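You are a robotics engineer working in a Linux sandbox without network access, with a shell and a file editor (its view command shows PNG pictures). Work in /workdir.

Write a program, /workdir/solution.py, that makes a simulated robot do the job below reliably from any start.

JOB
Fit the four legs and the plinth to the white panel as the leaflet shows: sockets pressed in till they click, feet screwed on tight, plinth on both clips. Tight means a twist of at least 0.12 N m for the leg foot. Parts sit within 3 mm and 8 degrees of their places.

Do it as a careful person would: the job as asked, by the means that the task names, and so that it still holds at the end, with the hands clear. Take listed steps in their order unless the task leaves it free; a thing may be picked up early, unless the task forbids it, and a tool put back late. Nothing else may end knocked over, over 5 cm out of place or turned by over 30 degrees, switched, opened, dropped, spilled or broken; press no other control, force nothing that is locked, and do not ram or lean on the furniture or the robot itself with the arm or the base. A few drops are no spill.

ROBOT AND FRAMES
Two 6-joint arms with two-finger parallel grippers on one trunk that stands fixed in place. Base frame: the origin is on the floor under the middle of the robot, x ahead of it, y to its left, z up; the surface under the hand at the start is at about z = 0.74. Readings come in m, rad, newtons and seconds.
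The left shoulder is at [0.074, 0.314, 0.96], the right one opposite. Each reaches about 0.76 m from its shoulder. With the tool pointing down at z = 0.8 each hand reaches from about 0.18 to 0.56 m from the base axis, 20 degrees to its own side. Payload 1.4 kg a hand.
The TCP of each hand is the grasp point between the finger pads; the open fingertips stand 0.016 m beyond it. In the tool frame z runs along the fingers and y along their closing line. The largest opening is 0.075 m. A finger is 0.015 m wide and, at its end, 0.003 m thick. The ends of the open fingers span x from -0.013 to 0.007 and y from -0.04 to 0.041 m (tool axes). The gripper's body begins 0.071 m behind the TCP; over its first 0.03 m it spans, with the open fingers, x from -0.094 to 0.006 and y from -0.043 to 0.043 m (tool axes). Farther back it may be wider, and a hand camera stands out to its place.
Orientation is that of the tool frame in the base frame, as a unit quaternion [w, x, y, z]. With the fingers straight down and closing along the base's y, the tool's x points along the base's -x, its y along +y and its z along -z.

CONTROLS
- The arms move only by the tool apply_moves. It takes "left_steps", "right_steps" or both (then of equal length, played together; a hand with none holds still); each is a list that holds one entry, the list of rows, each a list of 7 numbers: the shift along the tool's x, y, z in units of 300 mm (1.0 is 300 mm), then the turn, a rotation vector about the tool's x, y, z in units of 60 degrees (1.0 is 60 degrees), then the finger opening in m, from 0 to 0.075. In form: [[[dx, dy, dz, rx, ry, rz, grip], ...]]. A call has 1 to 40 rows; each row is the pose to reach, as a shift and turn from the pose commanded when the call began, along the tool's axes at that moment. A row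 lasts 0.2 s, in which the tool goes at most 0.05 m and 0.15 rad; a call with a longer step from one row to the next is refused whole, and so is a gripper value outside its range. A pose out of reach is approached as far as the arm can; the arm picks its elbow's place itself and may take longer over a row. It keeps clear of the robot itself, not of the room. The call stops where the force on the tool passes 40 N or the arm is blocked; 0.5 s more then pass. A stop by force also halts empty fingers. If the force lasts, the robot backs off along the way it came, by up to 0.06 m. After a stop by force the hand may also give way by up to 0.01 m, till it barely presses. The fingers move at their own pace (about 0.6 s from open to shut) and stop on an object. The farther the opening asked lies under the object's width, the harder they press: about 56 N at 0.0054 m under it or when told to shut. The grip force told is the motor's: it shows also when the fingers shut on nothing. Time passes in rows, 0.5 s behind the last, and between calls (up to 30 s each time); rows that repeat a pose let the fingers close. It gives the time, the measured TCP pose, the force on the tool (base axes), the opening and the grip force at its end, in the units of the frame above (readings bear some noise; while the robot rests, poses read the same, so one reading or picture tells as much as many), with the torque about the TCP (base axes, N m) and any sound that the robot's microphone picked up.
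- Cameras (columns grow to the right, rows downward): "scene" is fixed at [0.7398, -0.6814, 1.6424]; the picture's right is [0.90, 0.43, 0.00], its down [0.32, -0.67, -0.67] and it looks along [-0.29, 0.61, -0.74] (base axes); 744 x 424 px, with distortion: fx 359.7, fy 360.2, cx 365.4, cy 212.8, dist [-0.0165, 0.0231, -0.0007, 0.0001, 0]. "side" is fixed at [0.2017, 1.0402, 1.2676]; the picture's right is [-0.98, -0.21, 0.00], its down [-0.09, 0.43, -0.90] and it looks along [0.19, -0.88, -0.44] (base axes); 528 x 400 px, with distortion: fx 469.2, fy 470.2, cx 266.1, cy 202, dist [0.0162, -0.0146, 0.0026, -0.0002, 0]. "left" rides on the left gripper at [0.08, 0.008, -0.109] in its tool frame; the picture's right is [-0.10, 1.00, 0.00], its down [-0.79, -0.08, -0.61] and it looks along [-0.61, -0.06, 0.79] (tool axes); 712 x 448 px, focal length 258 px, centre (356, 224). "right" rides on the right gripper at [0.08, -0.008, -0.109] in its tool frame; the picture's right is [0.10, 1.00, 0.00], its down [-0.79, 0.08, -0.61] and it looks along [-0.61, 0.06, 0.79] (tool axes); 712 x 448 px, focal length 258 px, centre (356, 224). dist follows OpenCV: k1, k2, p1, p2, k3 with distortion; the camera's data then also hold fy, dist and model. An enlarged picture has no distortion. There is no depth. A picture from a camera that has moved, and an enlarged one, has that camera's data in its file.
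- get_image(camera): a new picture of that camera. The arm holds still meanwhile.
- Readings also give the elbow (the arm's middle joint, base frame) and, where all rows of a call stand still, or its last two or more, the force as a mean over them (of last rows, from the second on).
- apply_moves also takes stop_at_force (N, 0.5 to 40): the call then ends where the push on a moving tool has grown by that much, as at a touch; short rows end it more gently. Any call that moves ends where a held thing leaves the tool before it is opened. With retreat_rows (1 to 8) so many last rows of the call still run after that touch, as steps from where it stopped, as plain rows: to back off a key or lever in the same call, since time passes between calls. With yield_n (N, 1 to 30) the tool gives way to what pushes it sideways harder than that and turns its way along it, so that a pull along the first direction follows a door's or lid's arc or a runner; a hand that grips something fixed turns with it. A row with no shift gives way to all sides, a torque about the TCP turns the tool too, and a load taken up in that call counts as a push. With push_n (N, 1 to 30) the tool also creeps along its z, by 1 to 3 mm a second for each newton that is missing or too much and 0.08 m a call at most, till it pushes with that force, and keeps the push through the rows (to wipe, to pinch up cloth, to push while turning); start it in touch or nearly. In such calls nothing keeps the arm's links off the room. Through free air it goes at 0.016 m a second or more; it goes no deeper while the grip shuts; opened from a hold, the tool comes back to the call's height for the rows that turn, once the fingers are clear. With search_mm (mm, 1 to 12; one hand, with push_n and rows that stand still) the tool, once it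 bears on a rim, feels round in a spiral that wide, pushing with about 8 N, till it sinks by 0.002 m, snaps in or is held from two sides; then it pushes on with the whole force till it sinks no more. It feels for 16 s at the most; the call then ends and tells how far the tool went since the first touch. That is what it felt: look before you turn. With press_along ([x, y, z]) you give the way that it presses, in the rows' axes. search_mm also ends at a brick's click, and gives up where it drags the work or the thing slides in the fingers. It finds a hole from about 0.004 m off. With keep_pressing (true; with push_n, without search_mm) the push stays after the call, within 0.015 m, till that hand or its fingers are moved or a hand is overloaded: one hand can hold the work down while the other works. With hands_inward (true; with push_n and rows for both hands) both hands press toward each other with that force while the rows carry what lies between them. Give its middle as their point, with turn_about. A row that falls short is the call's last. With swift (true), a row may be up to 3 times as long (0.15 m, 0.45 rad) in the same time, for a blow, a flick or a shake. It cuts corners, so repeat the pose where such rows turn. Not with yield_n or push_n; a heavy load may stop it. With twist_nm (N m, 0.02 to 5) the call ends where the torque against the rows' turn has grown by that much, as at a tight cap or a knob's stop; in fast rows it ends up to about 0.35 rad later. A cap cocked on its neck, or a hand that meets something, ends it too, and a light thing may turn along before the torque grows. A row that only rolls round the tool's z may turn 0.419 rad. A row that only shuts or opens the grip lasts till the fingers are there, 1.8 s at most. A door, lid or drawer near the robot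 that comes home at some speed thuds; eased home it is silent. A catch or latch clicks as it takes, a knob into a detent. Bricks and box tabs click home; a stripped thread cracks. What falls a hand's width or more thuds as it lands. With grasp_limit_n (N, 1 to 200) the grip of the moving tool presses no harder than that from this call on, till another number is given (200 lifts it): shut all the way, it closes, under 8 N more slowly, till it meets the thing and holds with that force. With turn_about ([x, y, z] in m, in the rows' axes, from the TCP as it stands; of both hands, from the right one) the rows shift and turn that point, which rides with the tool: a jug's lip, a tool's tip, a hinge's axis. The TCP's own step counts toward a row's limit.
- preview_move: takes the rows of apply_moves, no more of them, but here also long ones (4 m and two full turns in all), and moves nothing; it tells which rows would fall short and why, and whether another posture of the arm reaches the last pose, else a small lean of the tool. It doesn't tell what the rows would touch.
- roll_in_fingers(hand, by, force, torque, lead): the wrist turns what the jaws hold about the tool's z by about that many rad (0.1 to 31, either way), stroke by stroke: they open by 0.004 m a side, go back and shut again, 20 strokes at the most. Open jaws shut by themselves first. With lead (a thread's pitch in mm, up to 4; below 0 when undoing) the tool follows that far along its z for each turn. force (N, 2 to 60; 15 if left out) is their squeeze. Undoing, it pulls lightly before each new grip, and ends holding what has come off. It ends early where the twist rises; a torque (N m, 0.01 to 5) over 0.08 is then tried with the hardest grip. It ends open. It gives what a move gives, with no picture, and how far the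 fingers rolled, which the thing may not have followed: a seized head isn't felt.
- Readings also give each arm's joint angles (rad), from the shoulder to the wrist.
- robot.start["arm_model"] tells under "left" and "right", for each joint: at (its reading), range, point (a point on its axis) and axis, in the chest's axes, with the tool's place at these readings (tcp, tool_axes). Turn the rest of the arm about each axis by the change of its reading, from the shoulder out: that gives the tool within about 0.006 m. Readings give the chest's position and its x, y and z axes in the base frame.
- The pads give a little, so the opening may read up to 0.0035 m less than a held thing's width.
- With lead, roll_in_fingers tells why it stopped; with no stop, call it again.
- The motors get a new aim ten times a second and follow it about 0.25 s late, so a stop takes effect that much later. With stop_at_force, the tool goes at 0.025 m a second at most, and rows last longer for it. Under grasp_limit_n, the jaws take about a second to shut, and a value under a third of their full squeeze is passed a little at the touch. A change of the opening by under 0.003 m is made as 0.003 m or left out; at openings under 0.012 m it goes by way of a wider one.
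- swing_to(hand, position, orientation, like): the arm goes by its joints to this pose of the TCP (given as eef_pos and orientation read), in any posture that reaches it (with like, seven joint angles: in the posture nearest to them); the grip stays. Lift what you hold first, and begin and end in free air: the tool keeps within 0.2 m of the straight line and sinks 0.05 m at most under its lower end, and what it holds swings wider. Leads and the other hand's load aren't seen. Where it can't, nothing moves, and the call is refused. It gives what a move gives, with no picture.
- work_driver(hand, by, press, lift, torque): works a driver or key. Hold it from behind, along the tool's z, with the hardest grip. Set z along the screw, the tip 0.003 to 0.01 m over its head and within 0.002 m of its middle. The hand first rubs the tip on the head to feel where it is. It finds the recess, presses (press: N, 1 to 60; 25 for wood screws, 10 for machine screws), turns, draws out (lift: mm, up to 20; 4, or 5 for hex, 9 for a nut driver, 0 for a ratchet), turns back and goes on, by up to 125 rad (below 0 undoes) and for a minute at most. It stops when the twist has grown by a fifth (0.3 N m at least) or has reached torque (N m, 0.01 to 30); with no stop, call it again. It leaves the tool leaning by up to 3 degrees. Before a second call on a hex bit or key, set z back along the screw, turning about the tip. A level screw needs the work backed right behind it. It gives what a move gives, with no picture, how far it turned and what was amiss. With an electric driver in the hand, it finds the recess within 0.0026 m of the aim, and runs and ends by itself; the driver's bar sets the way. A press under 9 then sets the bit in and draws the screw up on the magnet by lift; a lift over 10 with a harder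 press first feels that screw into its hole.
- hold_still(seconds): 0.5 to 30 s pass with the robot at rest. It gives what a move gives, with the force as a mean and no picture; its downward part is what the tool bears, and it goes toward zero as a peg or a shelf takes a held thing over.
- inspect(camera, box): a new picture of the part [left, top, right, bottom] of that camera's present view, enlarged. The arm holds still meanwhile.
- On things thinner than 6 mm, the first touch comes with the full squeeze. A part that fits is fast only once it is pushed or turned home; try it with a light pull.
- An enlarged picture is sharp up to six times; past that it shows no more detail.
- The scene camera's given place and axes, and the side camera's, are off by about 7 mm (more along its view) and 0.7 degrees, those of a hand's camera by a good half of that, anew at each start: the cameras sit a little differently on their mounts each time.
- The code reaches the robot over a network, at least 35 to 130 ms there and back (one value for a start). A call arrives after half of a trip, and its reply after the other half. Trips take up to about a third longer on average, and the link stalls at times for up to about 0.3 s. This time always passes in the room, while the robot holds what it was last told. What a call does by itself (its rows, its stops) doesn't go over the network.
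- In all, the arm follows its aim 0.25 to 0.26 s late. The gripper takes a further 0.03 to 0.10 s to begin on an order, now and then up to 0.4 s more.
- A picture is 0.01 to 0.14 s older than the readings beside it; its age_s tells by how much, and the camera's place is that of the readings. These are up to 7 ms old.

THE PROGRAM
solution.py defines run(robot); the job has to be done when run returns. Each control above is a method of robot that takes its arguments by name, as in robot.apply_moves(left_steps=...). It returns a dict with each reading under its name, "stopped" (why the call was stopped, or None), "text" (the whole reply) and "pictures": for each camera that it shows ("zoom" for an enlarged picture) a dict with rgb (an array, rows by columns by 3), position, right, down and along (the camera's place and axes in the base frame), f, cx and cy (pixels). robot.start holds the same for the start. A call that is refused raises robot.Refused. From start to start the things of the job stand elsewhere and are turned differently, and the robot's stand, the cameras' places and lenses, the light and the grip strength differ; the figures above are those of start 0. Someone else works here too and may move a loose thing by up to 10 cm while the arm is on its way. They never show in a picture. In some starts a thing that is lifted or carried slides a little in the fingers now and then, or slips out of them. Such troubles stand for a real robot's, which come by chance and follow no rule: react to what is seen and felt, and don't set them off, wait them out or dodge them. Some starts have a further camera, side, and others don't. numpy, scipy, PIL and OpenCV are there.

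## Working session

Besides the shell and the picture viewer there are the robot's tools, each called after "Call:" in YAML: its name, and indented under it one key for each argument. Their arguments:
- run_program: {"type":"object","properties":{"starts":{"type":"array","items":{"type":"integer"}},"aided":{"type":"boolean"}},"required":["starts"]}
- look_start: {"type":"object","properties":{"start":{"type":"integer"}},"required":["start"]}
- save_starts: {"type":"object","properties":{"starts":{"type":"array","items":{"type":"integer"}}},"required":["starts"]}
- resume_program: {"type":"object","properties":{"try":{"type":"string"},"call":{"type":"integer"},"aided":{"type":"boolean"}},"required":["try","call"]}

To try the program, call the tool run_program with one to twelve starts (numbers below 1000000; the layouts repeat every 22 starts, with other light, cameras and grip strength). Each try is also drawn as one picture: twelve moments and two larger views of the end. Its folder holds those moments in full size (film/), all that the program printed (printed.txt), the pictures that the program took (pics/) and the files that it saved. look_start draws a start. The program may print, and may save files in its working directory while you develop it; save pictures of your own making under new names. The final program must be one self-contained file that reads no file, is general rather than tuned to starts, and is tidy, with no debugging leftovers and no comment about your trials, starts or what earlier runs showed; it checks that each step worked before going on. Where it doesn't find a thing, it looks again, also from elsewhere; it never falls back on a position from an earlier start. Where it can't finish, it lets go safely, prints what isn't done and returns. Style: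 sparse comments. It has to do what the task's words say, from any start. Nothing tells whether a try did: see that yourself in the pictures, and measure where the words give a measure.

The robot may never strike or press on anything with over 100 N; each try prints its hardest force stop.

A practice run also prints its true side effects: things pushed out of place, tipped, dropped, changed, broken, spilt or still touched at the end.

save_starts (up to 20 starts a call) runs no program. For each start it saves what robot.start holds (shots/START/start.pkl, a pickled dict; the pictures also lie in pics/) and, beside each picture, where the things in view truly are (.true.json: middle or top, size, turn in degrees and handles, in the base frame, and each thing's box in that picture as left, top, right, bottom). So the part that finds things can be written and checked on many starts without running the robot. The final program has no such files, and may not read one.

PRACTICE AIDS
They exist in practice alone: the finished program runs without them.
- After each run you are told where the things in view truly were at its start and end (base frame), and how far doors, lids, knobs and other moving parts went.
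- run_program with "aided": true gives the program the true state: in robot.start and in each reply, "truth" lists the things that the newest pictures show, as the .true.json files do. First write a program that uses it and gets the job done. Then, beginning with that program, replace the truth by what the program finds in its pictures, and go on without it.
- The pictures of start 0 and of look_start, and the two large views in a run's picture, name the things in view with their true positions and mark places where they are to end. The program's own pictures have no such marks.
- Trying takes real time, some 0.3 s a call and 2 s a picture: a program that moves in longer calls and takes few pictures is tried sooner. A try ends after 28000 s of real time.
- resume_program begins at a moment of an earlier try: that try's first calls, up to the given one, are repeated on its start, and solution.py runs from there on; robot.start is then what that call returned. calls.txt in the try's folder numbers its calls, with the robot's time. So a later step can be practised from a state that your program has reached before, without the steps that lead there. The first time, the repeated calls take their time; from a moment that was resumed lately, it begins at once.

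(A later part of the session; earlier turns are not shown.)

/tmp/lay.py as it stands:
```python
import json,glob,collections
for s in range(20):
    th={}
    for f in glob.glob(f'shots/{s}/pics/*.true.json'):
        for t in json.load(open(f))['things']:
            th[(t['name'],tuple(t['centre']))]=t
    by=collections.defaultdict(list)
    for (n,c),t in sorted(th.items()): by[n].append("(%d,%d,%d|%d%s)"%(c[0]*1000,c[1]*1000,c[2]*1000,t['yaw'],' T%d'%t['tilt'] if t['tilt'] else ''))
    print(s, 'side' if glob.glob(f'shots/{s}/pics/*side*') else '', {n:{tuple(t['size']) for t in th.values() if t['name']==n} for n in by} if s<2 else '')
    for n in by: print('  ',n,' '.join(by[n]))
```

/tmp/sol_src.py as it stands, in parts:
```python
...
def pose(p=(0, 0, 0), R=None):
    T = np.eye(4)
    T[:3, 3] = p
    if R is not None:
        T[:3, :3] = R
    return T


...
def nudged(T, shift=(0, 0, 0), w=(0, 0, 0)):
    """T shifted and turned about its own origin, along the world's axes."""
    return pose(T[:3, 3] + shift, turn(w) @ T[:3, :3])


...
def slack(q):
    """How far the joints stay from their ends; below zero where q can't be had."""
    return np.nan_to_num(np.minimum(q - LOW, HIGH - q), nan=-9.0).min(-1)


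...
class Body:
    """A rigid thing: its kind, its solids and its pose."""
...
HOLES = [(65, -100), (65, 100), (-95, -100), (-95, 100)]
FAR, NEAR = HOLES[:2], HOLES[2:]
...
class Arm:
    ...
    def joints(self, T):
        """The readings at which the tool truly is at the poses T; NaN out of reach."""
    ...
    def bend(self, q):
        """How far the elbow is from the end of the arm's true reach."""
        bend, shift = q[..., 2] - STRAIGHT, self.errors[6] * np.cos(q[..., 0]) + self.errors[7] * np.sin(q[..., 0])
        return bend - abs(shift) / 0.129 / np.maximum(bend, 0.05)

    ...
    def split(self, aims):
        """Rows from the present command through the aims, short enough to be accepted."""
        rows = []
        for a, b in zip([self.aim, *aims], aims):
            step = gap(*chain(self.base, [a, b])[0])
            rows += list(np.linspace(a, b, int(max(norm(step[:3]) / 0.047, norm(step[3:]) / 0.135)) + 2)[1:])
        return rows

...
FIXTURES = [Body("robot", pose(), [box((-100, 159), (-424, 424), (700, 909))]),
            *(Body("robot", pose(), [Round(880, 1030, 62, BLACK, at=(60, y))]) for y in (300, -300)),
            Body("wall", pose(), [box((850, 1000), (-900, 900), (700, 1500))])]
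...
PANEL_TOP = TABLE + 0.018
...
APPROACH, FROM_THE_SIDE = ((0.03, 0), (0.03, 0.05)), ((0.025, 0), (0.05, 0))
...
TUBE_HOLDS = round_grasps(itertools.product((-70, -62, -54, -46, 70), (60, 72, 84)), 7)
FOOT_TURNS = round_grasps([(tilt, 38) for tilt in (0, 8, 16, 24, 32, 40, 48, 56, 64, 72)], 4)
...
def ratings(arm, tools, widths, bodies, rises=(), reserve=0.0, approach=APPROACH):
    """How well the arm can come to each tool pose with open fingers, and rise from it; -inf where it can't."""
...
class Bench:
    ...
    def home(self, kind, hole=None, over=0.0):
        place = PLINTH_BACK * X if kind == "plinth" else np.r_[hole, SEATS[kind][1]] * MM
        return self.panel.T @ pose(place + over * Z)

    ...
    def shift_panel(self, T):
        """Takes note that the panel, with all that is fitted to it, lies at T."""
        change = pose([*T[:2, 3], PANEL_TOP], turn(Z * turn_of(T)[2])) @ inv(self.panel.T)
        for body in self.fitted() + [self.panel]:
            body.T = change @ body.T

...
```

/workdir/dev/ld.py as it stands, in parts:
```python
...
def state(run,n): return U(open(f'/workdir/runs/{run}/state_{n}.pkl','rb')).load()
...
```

```bash
cd /workdir; cat dev/p5_room.py; sed -n 1,183p dev/p1_math.py | grep -v "^$" | sed -n 95,160p; cat dev/ld.py; cat dev/h.py; nproc
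```

```text
# ---------------------------------------------------------------- keeping clear

FIXTURES = [Body("robot", pose(), [box((-100, 159), (-424, 424), (700, 909))]),
            *(Body("robot", pose(), [Round(880, 1030, 62, BLACK, at=(60, y))]) for y in (300, -300)),
            Body("wall", pose(), [box((850, 1000), (-900, 900), (700, 1500))])]
UNSEEN = Body("unseen", pose(), [box((200, 800), (-750, 750), (740, 900))])
PALM = [(x * MM, y * MM, -68 * MM) for x in range(-77, 0, 17) for y in range(-30, 31, 20)]
HAND_POINTS = np.vstack([solid.skin(16 * MM) for solid in HOUSING + CAMERA_ARM] + [PALM])
FINGER_POINTS = np.vstack([solid.skin(9 * MM) for solid in fingers(0.002)[::2]])


def arm_cloud(arm, q, width):
    """Points and their radii that cover the hand and the links behind it, for joint angles q (n, 6)."""
    T, places, axes = arm.frames(q)
    hand = np.vstack([FINGER_POINTS, HAND_POINTS]) @ T[:, :3, :3].transpose(0, 2, 1) + T[:, None, :3, 3]
    hand[:, :len(FINGER_POINTS)] += np.sign(FINGER_POINTS[:, 1:2]) * (T[:, :3, 1] * np.c_[width / 2 - MM])[:, None]
    motor = places[:, 4] + 0.045 * axes[:, 4]
    links = [places[:, 4], motor, (motor + places[:, 3]) / 2]
    links += [places[:, 3] + t * (places[:, 2] - places[:, 3]) for t in (0, 0.15, 0.3, 0.5, 0.75, 1)]
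    radii = np.r_[np.zeros(hand.shape[1]), np.full(len(links), 0.042)]
    return np.concatenate([hand, np.stack(links, 1)], 1), radii


def clearance(points, radii, bodies, enough=0.04, table=True):
    """For each set of points (n, m, 3), the least distance to the table and the bodies."""
    radii, flat = np.broadcast_to(radii, points.shape[:2]).ravel(), points.reshape(-1, 3)
    columns, least = flat.T.copy(), np.minimum(flat[:, 2] - TABLE * table - radii, enough)
    for body in bodies:
        corners = apply(body.T, body.points)
        low, high = corners.min(0) - enough, corners.max(0) + enough
        near = np.flatnonzero((columns[1] + radii > low[1]) & (columns[1] - radii < high[1]))
        for k in (2, 0):
            near = near[(columns[k, near] + radii[near] > low[k]) & (columns[k, near] - radii[near] < high[k])]
        if len(near):
            least[near] = np.minimum(least[near], body.distance(flat[near]) - radii[near])
    return least.reshape(points.shape[:2]).min(1)


def carried(arm, q, part, hold):
    T = arm.truly(q) @ hold
    return part.points @ T[:, :3, :3].transpose(0, 2, 1) + T[:, None, :3, 3]


def as_obstacle(arm, q, width):
    points, radii = arm_cloud(arm, q[None], width)
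    links = [Body("link", pose(p)) for p in points[0][radii > 0]]
    return links + [Body("hand", arm.truly(q), fingers(width) + HOUSING + CAMERA_ARM)]


def climb(arm, q, room):
    """Small steps from the joint angles q toward height and room."""
    path, steps = [q], unit(np.random.default_rng(0).normal(size=(70, 6))) * [0.025, 0.025, 0.04, 0.06, 0.06, 0.08]
    while len(path) < 22:
        near = path[-1] + steps
        near = near[(slack(near) > min(slack(path[-1]), 0.02)) & (arm.bend(near) > min(arm.bend(path[-1]), 0.4))]
        free = room(near)
        worth = arm.truly(near)[:, 2, 3] + 0.025 * np.log(np.clip(free, 0, 0.03) + 0.003) + 10 * np.minimum(free, 0)
        path.append(near[worth.argmax()])
    return path[::3]


def route(arm, goal, bodies):
    """A way to the joint angles that keeps clear of the bodies, rising from the shoulder where need be."""

    def room(q):
        free = clearance(*arm_cloud(arm, q, arm.width), bodies)
        if arm.held:
            free = np.minimum(free, clearance(carried(arm, q, arm.held, arm.hold), 0.0, bodies))
        return free

    def raised(q, by):
        return np.maximum(q - by * np.array([0, 1, -0.25 * (by > 0.5), 0, 0, 0]), np.minimum(LOW, q))

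    def paths():
        yield from arches([arm.q], [goal])
        if best[0] < -0.008:
            out, into = climb(arm, arm.q, room), climb(arm, goal, room)[::-1]
            for ends in ((out, [goal]), ([arm.q], into), (out, into)):
                yield from arches(*ends)

    def arches(out, into):
        for up, down in sorted(itertools.product((0, 0.12, 0.25, 0.45, 0.7), repeat=2), key=sum):
            yield [*out, raised(out[-1], up), raised(into[0], down), *into]

    ends = np.array([arm.q, goal])
    tight, spots = room(ends), arm.truly(ends)[:, :3, 3]
    best = (-np.inf,)
    for path in paths():
        q = np.vstack([np.linspace(a, b, int(abs(b - a).max() / 0.05) + 2) for a, b in zip(path, path[1:])])
        away = norm(arm.truly(q)[:, None, :3, 3] - spots)
        wanted = np.minimum(0.03, (np.minimum(tight, 0.03) - 0.003 + 0.15 * away).min(1))
        free = room(q)
        best = max(best, ((free - wanted).min(), path[1:], free.min()), key=lambda way: way[0])
        if best[0] >= 0:
            break
    log("route %.4f %.4f" % (best[0], best[2]), len(best[1])) if best[0] < -0.005 or len(best[1]) > 3 else 0
    if best[0] < -0.015 and best[2] < min(tight.min() - 0.002, 0.006):
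        raise Trouble(f"the {arm.side} arm finds no free way")
    return best[1]


def viewpoint(arm, target, heading, tilt, distance, aside=0.0):
    """Joint angles from which the camera sees the target, clear of the fingers."""
    R = pointing(heading, tilt)
    ray = arm.mount[:3, :3] @ unit(np.array([aside, -0.42, 1]))
    return arm.joints(pose(target - R @ (arm.mount[:3, 3] + ray * distance), R))


def bearing(arm, point):
    return np.arctan2(point[1] - arm.base[1], point[0] - arm.base[0])


def lookout(arm, target, aside, tilt, distance, bodies):
    """The viewpoint nearest to the one asked for that the arm can take with room to spare."""
    for more, farther in sorted(itertools.product(range(0, 50, 5), (0, 0.03, 0.06, 0.1, -0.04)),
                                key=lambda change: change[0] + 400 * abs(change[1])):
        q = viewpoint(arm, target, bearing(arm, target) + aside * DEG, (tilt + more) * DEG, distance + farther)
        if slack(q) > 0.06 and arm.bend(q) > 0.3 and clearance(*arm_cloud(arm, q[None], arm.width), bodies)[0] > 0.025:
            return q
    return None
    return T, np.stack(places, -2), np.stack(axes, -2)
def joints_for(base, T):
    """Joint angles for tool poses T (..., 4, 4); NaN out of reach."""
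    R = T[..., :3, :3]
    w = T[..., :3, 3] - R @ TCP - base
    yaw = np.arctan2(w[..., 1], w[..., 0])
    c, s = np.cos(yaw)[..., None], np.sin(yaw)[..., None]
    M = R @ DOWN
    m0, m1 = c * M[..., 0, :] + s * M[..., 1, :], c * M[..., 1, :] - s * M[..., 0, :]
    pitch = np.arctan2(m0[..., 2], M[..., 2, 2])
    r = np.hypot(w[..., 0], w[..., 1]) - LINKS[1, 0] - LINKS[4, 2] * np.sin(pitch)
    h = w[..., 2] - LINKS[4, 2] * np.cos(pitch)
    upper, fore = norm(LINKS[2:4])
    cos = (r * r + h * h - upper ** 2 - fore ** 2) / (2 * upper * fore)
    bend = np.arccos(np.where(abs(cos) <= 1, cos, np.nan))
    shoulder = np.arctan2(r, h) - np.arctan2(fore * np.sin(bend), upper + fore * cos)
    elbow = bend + STRAIGHT
    return np.stack([yaw, shoulder, elbow, pitch - shoulder - elbow,
                     np.arcsin(np.clip(-m1[..., 2], -1, 1)), np.arctan2(m1[..., 0], m1[..., 1])], -1)
def slack(q):
    """How far the joints stay from their ends; below zero where q can't be had."""
    return np.nan_to_num(np.minimum(q - LOW, HIGH - q), nan=-9.0).min(-1)
def jacobian(T, places, axes):
    """How T shifts and turns (rows) with each joint (columns)."""
    return np.concatenate([np.cross(axes, T[..., None, :3, 3] - places), axes], -1).swapaxes(-1, -2)
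def own_weight(T, places, axes):
    """Rough torque of the arm's own weight on each joint."""
    middles = [(places[..., i, :] + places[..., i + 1, :]) / 2 for i in (1, 2, 3, 4)]
    middles.append(places[..., 5, :] + 0.07 * T[..., :3, 2])
    torque = np.zeros(places.shape[:-1])
    for i, (weight, middle) in enumerate(zip((14.4, 9.6, 4.6, 3.9, 5.9), middles), 2):
        arm = middle[..., None, :] - places[..., :i, :]
        torque[..., :i] += weight * (arm[..., 0] * axes[..., :i, 1] - arm[..., 1] * axes[..., :i, 0])
    return torque
exec(open('/workdir/dev/tools.py').read())
def log(*a): print(*a)
def show(*a,**k): pass
class U(pickle.Unpickler):
    def persistent_load(s,i): return None if i[0]=='robot' else globals()[i[1]]
def state(run,n): return U(open(f'/workdir/runs/{run}/state_{n}.pkl','rb')).load()
def seen(path):
    v,b,o,extra=U(open('/workdir/runs/'+path,'rb')).load()
    v.rgb=cv2.imdecode(v.rgb,1);return v,[Body(*x) for x in b],[Body(*x) for x in o],extra
def run_views(run,B,lo=0,hi=10**9):
    out=[]
    for f in sorted(glob.glob(f'/workdir/runs/{run}/pics/*.png'),key=lambda f:int(f.split('/')[-1].split('_')[0])):
        n=int(f.split('/')[-1].split('_')[0]);side=f[:-4].split('_')[-1]
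        if side not in('left','right') or not lo<=n<=hi: continue
        j=json.load(open(f[:-4]+'.json'));j['rgb']=np.ascontiguousarray(cv2.imread(f)[:,:,::-1])
        arm=B.arms[side=='right'];arm.arrive(nudged(camera_pose(j),arm.skew)@inv(arm.mount));arm.width=0.075
        v=View(j,arm.T@arm.true_mount(),arm.own_bodies(arm.T));v.n=n;v.width=0.075;out.append(v)
    return out
def first_state(run):
    n=min(int(f.split('_')[-1][:-4]) for f in glob.glob(f'/workdir/runs/{run}/state_*.pkl'));return state(run,n)[0]
def convert(B):
    """old state -> new model"""
    if len(B.arms[0].errors)==17: return B
    P=Body('panel',B.table.copy())
    for a in B.arms:
        a.sightings=[(q-PLAY*w,s,r) for q,w,s,r in a.sightings];a.errors=np.zeros(17);a.urge=a.way.copy();a.calibrate(P,a is B.arms[0])
    change=P.T@inv(B.table)
    for b in {id(b):b for b in B.things+[B.panel]}.values(): b.T=change@b.T
    B.table=P.T;return B
import pickle,time,sys,traceback
np.set_printoptions(precision=4,suppress=True,linewidth=190)
LOG=open('log.txt','w')
def log(*a): print(*a,file=LOG,flush=True)
KNOWN=('stops so far','clock','left_','right_','chest','left joints','right joints')
class Logged:
    def __init__(s,r): s.r=r;s.start=r.start;s.Refused=r.Refused;s.n=0;s.truth=r.start.get('truth')
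    def __getattr__(s,name):
        def f(**kw):
            s.n+=1
            try: rep=getattr(s.r,name)(**kw)
            except s.r.Refused as e: log('  #%d'%s.n,name,'REFUSED',e);raise
            if 'truth' in rep: s.truth=rep['truth']
            if 'clock' in rep:
                extra=[l for l in rep['text'].split('\n') if l and not l.startswith(KNOWN) and not l.startswith('truth')]
                opt={k:v for k,v in kw.items() if not k.endswith('_steps') and k not in('position','orientation')}
                if extra or opt: log('  #%d'%s.n,'t%.0f'%rep['clock'],name,opt or '',' | '.join(extra))
            return rep
        return f
class _P(pickle.Pickler):
    def persistent_id(s,o):
        if isinstance(o,Logged): return ('robot',)
        if isinstance(o,type) and globals().get(o.__name__) is o and o.__name__ in ('Arm','Bench','Job','Body','Round','Block','View','Part','Grasp'): return ('class',o.__name__)
        if o is UNSEEN: return ('class','UNSEEN')
class _U(pickle.Unpickler):
    def persistent_load(s,i): return s.robot if i[0]=='robot' else globals()[i[1]]
def checkpoint(B,robot,tag='',extra=None):
    with open('state_%d.pkl'%robot.n,'wb') as f: _P(f).dump((B,extra))
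    log('== checkpoint',robot.n,tag)
def restore(robot,run,n):
    with open('/workdir/runs/%s/state_%d.pkl'%(run,n),'rb') as f:
        u=_U(f);u.robot=robot;robot.n=n;return u.load()
def packed(v): return dict(rgb=v.rgb,f=v.f,cx=v.centre[0]+PIXEL_ORIGIN,cy=v.centre[1]+PIXEL_ORIGIN,T=v.T,hidden=[(b.T) for b in v.hidden],width=v.width)
_n=[0]
def show(view,bodies,others=(),tag='',extra=None):
    im=np.clip(255*(view.rgb[:,:,::-1]/255.)**(1/1.4),0,255).astype('uint8').copy()
    for b in bodies:
        for u in expected_edges(b,view,[o for o in list(bodies)+list(others) if o is not b],2*MM,False,b.kind=='clip')[1]: cv2.circle(im,tuple(np.round(u*16).astype(int)),10,(0,255,0),-1,cv2.LINE_AA,4)
    _n[0]+=1;cv2.imwrite('v%03d_%s.jpg'%(_n[0],tag),im)
    LOG.write('  [v%03d]\n'%_n[0]);v=copy.copy(view);v.rgb=cv2.imencode('.png',view.rgb)[1]
    with open('v%03d_%s.pkl'%(_n[0],tag),'wb') as f: _P(f).dump((v,[(b.kind,b.T,None if b.solids is SHAPES.get(b.kind) else b.solids) for b in bodies],[(b.kind,b.T,None if b.solids is SHAPES.get(b.kind) else b.solids) for b in others],extra))
def run2(robot): work(Job(robot))
def run(robot):
  try: run2(Logged(robot))
  except Exception: print(traceback.format_exc()[-300:]);log(traceback.format_exc())
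def upgrade(B):
    if len(B.arms[0].errors)!=17:
        P=Body('panel',B.table.copy())
        for a in B.arms:
            a.sightings=[(q-PLAY*w,s,r) for q,w,s,r in a.sightings];a.errors=np.zeros(17);a.urge=a.way.copy();a.calibrate(P,a is B.arms[0])
        change=P.T@inv(B.table)
        for b in {id(b):b for b in B.things+[B.panel]}.values(): b.T=change@b.T
        B.table=P.T
    for k,v in dict(table=B.panel.T.copy(),surveys=1,done=set(),tried=[],failed=[]).items(): B.__dict__.setdefault(k,v)
    for a in B.arms:
        for k,v in dict(hold=pose(),limit=200,span=0.,way_out=(),load=0.,borne=np.zeros(6),twist=0.).items(): a.__dict__.setdefault(k,v)
    for b in B.things:
        b.__dict__.setdefault('found',1.)
        if b.kind in SHAPES: b.solids=SHAPES[b.kind]
    return B
def truths(robot,at=None,tag='',names=None):
    if robot.truth is None: return
    robot.get_image(camera='scene')
    log('   T',tag,' | '.join('%s %s y%.0f t%.0f'%(t['name'],t['centre'],t['yaw'],t['tilt']) for t in robot.truth if (names and t['name'] in names) or at is not None and np.hypot(t['centre'][0]-at[0],t['centre'][1]-at[1])<0.03))
def load_view(path):
    with open(path,'rb') as f: v,b,o,extra=_U(f).load()
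    v.rgb=cv2.imdecode(v.rgb,1);return v,[Body(*x) for x in b],[Body(*x) for x in o],extra
def snapshot(job):
    r=job.arms[0].robot;_n[0]+=1;ims=[]
    for cam in ('scene','left','right'):
        ims.append(cv2.resize(np.asarray(r.get_image(camera=cam)['pictures'][cam]['rgb'])[:,:,::-1],(712,424)))
    cv2.imwrite('v%03d_fault.jpg'%_n[0],np.hstack(ims));checkpoint(job,r,'fault')
2
```

```bash
cd /workdir; cat dev/p2_shapes.py | grep -v "^$"; cat dev/lay.py
```

```text
# ---------------------------------------------------------------- shapes
BLACK, GREY, IVORY = np.array([80.0, 79, 84]), np.array([118.0, 118, 124]), np.array([235.0, 226, 196])
WHITE, BLUE, GREEN = np.array([240.0, 238, 232]), np.array([65.0, 95, 170]), np.array([175.0, 195, 165])
WOOD, HOLE = np.array([165.0, 140, 102]), np.array([85.0, 65, 45])
class Round:
    """A cylinder or sleeve on the z axis; sizes in mm."""
    def __init__(self, low, high, outer, colour, inner=0.0, at=(0, 0), shade=0.55):
        self.low, self.high, self.outer, self.inner = (v * MM for v in (low, high, outer, inner))
        self.colour, self.side, self.at = colour, colour * shade, np.r_[at, 0] * MM
    def lifted(self, by):
        solid = copy.copy(self)
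        solid.low, solid.high = self.low + by, self.high + by
        return solid
    def hit(self, o, d):
        """Distance along each ray from o, the surface's normal, and how much light gets there."""
        o = o - self.at
        a, b = (d[:, :2] ** 2).sum(1) + 1e-12, d[:, :2] @ o[:2]
        def span(r):
            root = b * b - a * (o[:2] @ o[:2] - r * r)
            root = np.sqrt(np.where(root > 0, root, np.nan))
            return (-b - root) / a, (-b + root) / a
        t0, t1 = (self.low - o[2]) / (d[:, 2] + 1e-12), (self.high - o[2]) / (d[:, 2] + 1e-12)
        near, far = span(self.outer)
        cap = np.minimum(t0, t1)
        t, out = np.maximum(near, cap), np.minimum(far, np.maximum(t0, t1))
        wall, bore = near > cap, np.zeros(len(d), bool)
        if self.inner:
            near, far = span(self.inner)
            bore = (near < t) & (far > t)
            t = np.where(bore, far, t)
        t = np.where((t < out) & (t > 0), t, np.inf)
        radial = unit((o + np.minimum(t, 9)[:, None] * d) * [1, 1, 0]) * np.where(bore, -1, 1)[:, None]
        return t, np.where((wall | bore)[:, None], radial, -np.sign(d[:, 2:]) * Z), np.where(bore, 0.7, 1.0)
    def edges(self, eye, step):
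        points, tangents = [], []
        heights = (self.high, self.low) if self.high - self.low > MM else (self.high,)
        for r in filter(None, (self.outer, self.inner)):
            c = ring(int(np.clip(2 * np.pi * r / step, 14, 90)))
            points += [c * r + Z * z for z in heights]
            tangents += [np.cross(Z, c)] * len(heights)
        eye = (eye - self.at) * [1, 1, 0]
        if norm(eye) > self.outer and self.high - self.low > 2 * step:
            z = np.arange(self.low + step, self.high - step / 2, step)[:, None]
            for sign in (1, -1):
                points.append(turn(Z * sign * np.arccos(self.outer / norm(eye))) @ unit(eye) * self.outer + z * Z)
                tangents.append(Z + 0 * z)
        return np.vstack(points) + self.at, np.vstack(tangents)
    def distance(self, p):
        r = np.hypot(p[..., 0] - self.at[0], p[..., 1] - self.at[1]) - self.outer
        h = np.maximum(self.low - p[..., 2], p[..., 2] - self.high)
        return np.hypot(np.maximum(r, 0), np.maximum(h, 0)) + np.minimum(np.maximum(r, h), 0)
    @functools.cache
    def skin(self, step):
        heights = np.linspace(self.low, self.high, int((self.high - self.low) / step) + 2)
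        return np.vstack([ring(14) * self.outer + Z * z for z in heights]) + self.at
class Block:
    """The convex hull of some corners; sizes in mm."""
    def __init__(self, corners, colour, side=None):
        self.corners = np.array(corners, float) * MM
        self.colour, self.side = colour, colour * 0.6 if side is None else side
        self.planes = np.unique(ConvexHull(self.corners).equations.round(7) + 0.0, axis=0)
        on = abs(self.corners @ self.planes[:, :3].T + self.planes[:, 3]) < 1e-6
        self.lines = [(self.corners[i], self.corners[j]) for i, j in itertools.combinations(range(len(on)), 2)
                      if (on[i] & on[j]).sum() > 1]
        self.known = {}
    def hit(self, o, d):
        rate = d @ self.planes[:, :3].T + 1e-12
        t = -(self.planes[:, :3] @ o + self.planes[:, 3]) / rate
        entry = np.where(rate < 0, t, -np.inf)
        near, far = entry.max(1), np.where(rate > 0, t, np.inf).min(1)
        return np.where((near < far) & (near > 0), near, np.inf), self.planes[entry.argmax(1), :3], np.ones(len(d))
    def edges(self, eye, step):
        if step not in self.known:
            points, tangents = [np.zeros((0, 3))], [np.zeros((0, 3))]
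            for a, b in self.lines:
                n = min(int(norm(b - a) / step + 0.5), 50)
                points.append(a + (np.arange(n)[:, None] + 1) / (n + 1) * (b - a))
                tangents.append(np.tile(unit(b - a), (n, 1)))
            self.known[step] = np.vstack(points), np.vstack(tangents)
        return self.known[step]
    def distance(self, p):
        return (p @ self.planes[:, :3].T + self.planes[:, 3]).max(-1)
    def skin(self, step):
        return np.vstack([self.corners, self.edges(None, step)[0]])
def box(x, y, z, colour=BLACK, side=None):
    return Block(list(itertools.product(x, y, z)), colour, side)
class Body:
    """A rigid thing: its kind, its solids and its pose."""
    def __init__(self, kind, T, solids=None):
        self.kind, self.T, self.solids = kind, T, solids or SHAPES[kind]
        self.fitted, self.found = False, 1.0
        self.points = np.vstack([s.skin(10 * MM) for s in self.solids])
        self.centre = (self.points.min(0) + self.points.max(0)) / 2
        self.radius = norm(self.points - self.centre).max()
    @property
    def middle(self):
        return apply(self.T, self.centre)
    def distance(self, points):
        local = apply(inv(self.T), points)
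        return np.min([s.distance(local) for s in self.solids], 0)
HOLES = [(65, -100), (65, 100), (-95, -100), (-95, 100)]
FAR, NEAR = HOLES[:2], HOLES[2:]
PEG, SOCKET_FLOOR, SOCKET_TOP, TUBE_TOP, CLIP_TOP, STEM, FOOT_TOP = 11, 15, 41, 126, 16, 24, 44
SLOT_HEIGHT, PLINTH_TOP = 40, 145
SHAPES = {
    "panel": [box((-135, 135), (-150, 150), (-18, 0), WHITE, WOOD * 0.9),
              box((123, 133), (-148, 148), (0, 0.02), BLUE)] + [Round(0, 0.02, 7.7, HOLE, at=at) for at in HOLES],
    "socket": [Round(0, PEG, 7, BLACK), Round(PEG, SOCKET_FLOOR, 27.9, BLACK),
               Round(SOCKET_FLOOR, SOCKET_TOP, 21.45, BLACK, 18.4)],
    "tube": [Round(0, 84, 16.9, BLACK * 0.58, shade=0.95), Round(84, 124, 16.9, BLACK * 0.58, 11.65, shade=0.95),
             Round(124, TUBE_TOP, 15.9, BLACK, 11.65)],
    "clip": [Round(0, CLIP_TOP, 21, IVORY, 18.5), box((20, 31.5), (-4, 4), (0, CLIP_TOP), IVORY),
             Block([(x, s * y, z) for x in (31.5, 34.5) for s in (1, -1)
                    for y, z in ((5, 0), (10, 5), (10, 11), (5, 16))], IVORY)],
    "foot": [Round(0.7, 28, 10.1, BLACK), Round(28, 31.3, 15, BLACK), Round(31.3, 42.3, 25.9, GREY * 0.58, shade=0.95),
             Round(42.3, FOOT_TOP, 24.5, GREY)],
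    "plinth": [box((0, 16), (-150, 150), (0, PLINTH_TOP), GREEN)] + [
        box(x, (c + s * y0, c + s * y1), (SLOT_HEIGHT - h, SLOT_HEIGHT + h))
        for c in (100, -100) for s in (1, -1)
        for x, y0, y1, h in (((-7.8, -5.2), 5.6, 14.2, 17.7), ((-5.2, 0), 11.5, 14.2, 17.7),
                             ((-1.3, 0), 14.2, 25.8, 9.8))],
    "block": [box((-77, 77), (-77, 77), (0, 18), WOOD)],
    "high block": [box((-77, 77), (-77, 77), (0, 24), WOOD)],
    "rest": [box((-31, 47), (-62, 62), (-8, 28), WOOD)],
    "leaflet": [Block([(x, y, z) for y in (-215, 215) for x, z in ((0, 0), (164, 265), (200, 0))], WHITE, WHITE * 0.7)],
    "link": [Round(-40, 40, 42, BLACK)],
}
def fingers(width, grow=0.0):
    """The two fingers in the tool frame, each in a lower and an upper piece."""
    sections = ((16, -6, 3), (-25, -32, 11), (-48, -55, 20), (-58, -93, 25), (-71, -93, 25))
    return [Block([(x, s * y, z + (grow if z > 0 else 0)) for z, back, thick in piece
                   for x in (7 + grow, back - grow) for y in (width / 2 / MM - grow, width / 2 / MM + thick + grow)],
                  BLACK * 0.7) for s in (1, -1) for piece in (sections[:3], sections[2:])]
HOUSING = [box((-94, 7), (-46, 46), (-101, -68)), Round(-200, -101, 31, BLACK, at=(-44, 0))]
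CAMERA_ARM = [box((72, 104), (-20, 20), (-135, -103)), box((-15, 72), (-12, 12), (-124, -113))]
import json,glob,numpy as np,cv2
ims=[]
for s in range(20):
    th={}
    for f in glob.glob(f'shots/{s}/pics/*.true.json'):
        for t in json.load(open(f))['things']: th[(t['name'],tuple(t['centre']))]=t
    im=np.full((250,480,3),255,'uint8');S=350
    P=lambda x,y:(int(240-y*S),int(290-x*S))
    for t in th.values():
        x,y,z=t['centre'];n=t['name']
        if n in('leg tube','leg socket','leg foot','plinth clip'):
            c={'leg tube':(0,0,0),'leg socket':(255,0,0),'leg foot':(128,128,128),'plinth clip':(0,160,255)}[n]
            cv2.circle(im,P(x,y),int(t['size'][0]/2*S),c,-1 if not t['tilt'] else 2)
        else:
            a=np.radians(t['yaw']);R=np.array([[np.cos(a),-np.sin(a)],[np.sin(a),np.cos(a)]])
            pts=[P(*(np.array([x,y])+R@[i*t['size'][0]/2,j*t['size'][1]/2])) for i,j in((1,1),(1,-1),(-1,-1),(-1,1))]
            cv2.polylines(im,[np.array(pts)],True,(0,140,0) if 'plinth b' in n else (60,60,160),1)
    for sy in(1,-1): cv2.circle(im,P(.06,.3*sy),int(.47*S),(200,200,200),1)
    cv2.putText(im,str(s),(5,20),0,.6,(0,0,255),2);cv2.rectangle(im,(0,0),(479,249),(0,0,0))
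    ims.append(im)
cv2.imwrite('/tmp/a.png',np.vstack([np.hstack(ims[i:i+4]) for i in range(0,20,4)]))
```

```bash
cd /workdir; python3 - <<'E'
import json,glob
for s in range(20):
    th={}
    for f in glob.glob(f'shots/{s}/pics/*.true.json'):
        for t in json.load(open(f))['things']: th[(t['name'],tuple(t['centre']))]=t
    p=[t for t in th.values() if 'panel' in t['name']]
    lf=[t for t in th.values() if 'leaflet' in t['name']]
    pl=[t for t in th.values() if t['name'].startswith('plinth b')]
    print(s,p[0]['centre'][:2],p[0]['yaw'],'leaf',lf[0]['centre'][:2] if lf else None,'plinth',pl[0]['centre'][:2] if pl else None, pl[0]['yaw'] if pl else None,'lying:',[t['name'][4:] for t in th.values() if t['tilt']>45 and t['name'].startswith('leg')], 'side' if glob.glob(f'shots/{s}/pics/*side*') else '')
E
sed -n 75,94p dev/p1_math.py; grep -n "LOW\b\|HIGH\b" dev/p1_math.py | head
```

```text
def gap(A, B):
    """The shift and turn that take A to B."""
    return np.r_[B[:3, 3] - A[:3, 3], turn_of(B[:3, :3] @ A[:3, :3].T)]


def between(A, B, t):
    d = gap(A, B) * t
    return nudged(A, d[:3], d[3:])


def onto(a, b):
    """The shortest turn that takes direction a to b."""
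    c = np.cross(a, b)
    return (unit(c) if norm(c) > 1e-9 else X) * np.arctan2(norm(c), a @ b)


def lean(T):
    return np.arccos(np.clip(T[2, 2], -1, 1))
112:LOW = np.array([-2.0, -1.1, -1.17, -2.9, -1.4, -1.95])
113:HIGH = np.array([2.0, 1.9, 1.36, -0.15, 1.4, 1.95])
166:    return np.nan_to_num(np.minimum(q - LOW, HIGH - q), nan=-9.0).min(-1)Traceback (most recent call last):
  File "<stdin>", line 9, in <module>
IndexError: list index out of range
```

```bash
cd /workdir; python3 - <<'E'
import json,glob
for s in range(20):
    th={}
    for f in glob.glob(f'shots/{s}/pics/*.true.json'):
        for t in json.load(open(f))['things']: th[(t['name'],tuple(t['centre']))]=t
    if s==0: print({k[0] for k in th})
    p=[t for t in th.values() if t['size'][0]>0.25 and t['size'][1]>0.25 and abs(t['centre'][2]-0.749)<0.005]
    lf=[t for t in th.values() if 'leaflet' in t['name']]
    pl=[t for t in th.values() if t['name'].startswith('plinth b')]
    print(s,p[0]['centre'][:2] if p else None,'leaf',lf[0]['centre'][:2] if lf else None,'plinth',pl[0]['centre'][:2] if pl else None, pl[0]['yaw'] if pl else None,'lying:',[t['name'][4:] for t in th.values() if t['tilt']>45 and t['name'].startswith('leg')], 'side' if glob.glob(f'shots/{s}/pics/*side*') else '')
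E
sed -n 104,116p dev/p1_math.py
```

```text
{'leg socket', 'foot block', 'plinth board', 'leg tube', 'plinth clip', 'leg foot'}
0 None leaf None plinth [0.483, -0.346] 176.0 lying: [] side
1 [0.46, -0.05] leaf None plinth [0.51, -0.488] 167.0 lying: [] side
2 [0.41, 0.0] leaf None plinth [0.455, -0.43] -172.0 lying: [] side
3 [0.46, 0.1] leaf None plinth [0.495, -0.309] 175.0 lying: [] side
4 None leaf None plinth [0.415, -0.456] -180.0 lying: [] side
5 [0.46, 0.0] leaf None plinth [0.569, -0.392] 177.0 lying: [] side
6 [0.41, -0.05] leaf None plinth [0.486, -0.499] 165.0 lying: [] side
7 None leaf None plinth [0.441, -0.384] 178.0 lying: [] side
8 [0.46, -0.05] leaf None plinth [0.502, -0.448] -179.0 lying: ['foot'] side
9 [0.46, -0.1] leaf None plinth [0.521, -0.52] 171.0 lying: [] side
10 None leaf None plinth [0.486, -0.448] -177.0 lying: [] side
11 None leaf None plinth [0.496, -0.395] -177.0 lying: [] side
12 None leaf None plinth [0.434, -0.375] 176.0 lying: [] side
13 None leaf None plinth [0.439, -0.395] -162.0 lying: [] side
14 None leaf None plinth [0.543, -0.483] -160.0 lying: [] side
15 None leaf None plinth [0.442, -0.525] -169.0 lying: [] side
16 None leaf None plinth [0.46, -0.351] 173.0 lying: [] side
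17 None leaf None plinth [0.587, -0.332] -155.0 lying: [] side
18 [0.46, 0.0] leaf None plinth [0.541, -0.424] 177.0 lying: [] side
19 None leaf None plinth [0.482, -0.495] 175.0 lying: [] side


# ---------------------------------------------------------------- arm kinematics

DOWN = np.diag([-1.0, 1.0, -1.0])
LINKS = np.array([[0, 0, 0], [0.02, 0, 0], [0, 0, 0.264], [0.245, 0, 0.06], [0, 0, -0.074], [0, 0, 0]])
AXES = [2, 1, 1, 1, 0, 2]
TCP = np.array([0.044, 0, 0.1663])
LOW = np.array([-2.0, -1.1, -1.17, -2.9, -1.4, -1.95])
HIGH = np.array([2.0, 1.9, 1.36, -0.15, 1.4, 1.95])
STIFFNESS = np.array([80.0, 80, 80, 10, 10, 10])
# The elbow's angle when it is straight, and how the joints turn as it folds.
STRAIGHT, FOLDING = -np.arctan2(LINKS[3, 0], LINKS[3, 2]), np.array([0, -0.49, 1, -0.51, 0, 0])
```

```bash
cd /workdir/dev; cat > t_tight.py <<'E'
exec(open('ld.py').read())
def log(*a): pass
run='054_start11'
n=[int(l.split()[2]) for l in open(f'/workdir/runs/{run}/log.txt') if l.startswith('== checkpoint') and 'fit_clip' in l][-1]
B=state(run,n)[0]
for h in HOLES:
    f=Body('foot',B.home('foot',h));f.fitted=True;B.legs[h]['foot']=f
B.things=[b for b in B.things if b.kind not in('foot','block','high block')]+[l['foot'] for l in B.legs.values()]
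leaf=[b for b in B.things if b.kind=='leaflet'][0];print(leaf.T[:3,3],B.panel.T[:3,3])
x,y=eval(sys.argv[1])
T=pose([x,y,PANEL_TOP]);leaf.T=nudged(leaf.T,T[:3,3]-B.panel.T[:3,3]);B.shift_panel(T);B.table=B.panel.T.copy()
for a in B.arms: a.errors=np.zeros(17)
hole=FAR[0];leg=B.legs[hole]
print(B.home('tube',hole)[:3,3])
for arm in B.arms:
    for name,tools,w,bodies in (('hold',B.home('tube',hole)@TUBE_HOLDS,0.034,B.bodies(leg['tube'])),('turn',B.home('foot',hole)@FOOT_TURNS,0.051,B.bodies(*leg.values()))):
        q=arm.joints(tools);bend=arm.bend(q)
        r=ratings(arm,tools,w,bodies+FIXTURES,(),0.0,FROM_THE_SIDE)
        print(arm.side,name,'reach rows',np.nanmax(np.where(slack(q)>0.03,bend,-9),1).round(2),'\n   rating',r.max(1).round(1),'\n   count',np.isfinite(r).sum(1))
E
python3 t_tight.py "(0.46,-0.1)"
```

```text
[0.714 0.16  0.74 ] [0.4553 0.0515 0.758 ]
[ 0.525  -0.2     0.7635]
left hold reach rows [-9.   -9.   -9.   -9.   -9.   -9.   -9.   -9.   -9.   -9.   -9.   -9.    1.05  1.06  1.05] 
   rating [-inf -inf -inf -inf -inf -inf -inf -inf -inf -inf -inf -inf  1.1  2.   1.3] 
   count [0 0 0 0 0 0 0 0 0 0 0 0 3 5 5]
left turn reach rows [-9.   -9.   -9.   -9.   -9.   -9.   -9.    0.53  0.84  1.04] 
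   rating [-inf -inf -inf -inf -inf -inf -inf  2.4  2.3  2.2] 
   count [0 0 0 0 0 0 0 5 6 6]
right hold reach rows [1.45 1.46 1.46 1.43 1.43 1.44 1.42 1.41 1.41 1.49 1.49 1.48 2.18 2.18 2.18] 
   rating [-inf -inf -inf -inf -inf -inf -inf -inf -0.3  1.1  1.5  1.5  1.2  1.6  1.1] 
   count [0 0 0 0 0 0 0 0 1 1 1 3 6 6 7]
right turn reach rows [0.75 0.54 0.86 1.13 1.36 1.56 1.74 1.9  2.04 2.15] 
   rating [-inf -inf  3.2  3.   2.9  2.6  2.4  2.2  2.1  2.1] 
   count [ 0  0 11 14 15 15 12 12  9  8]
```

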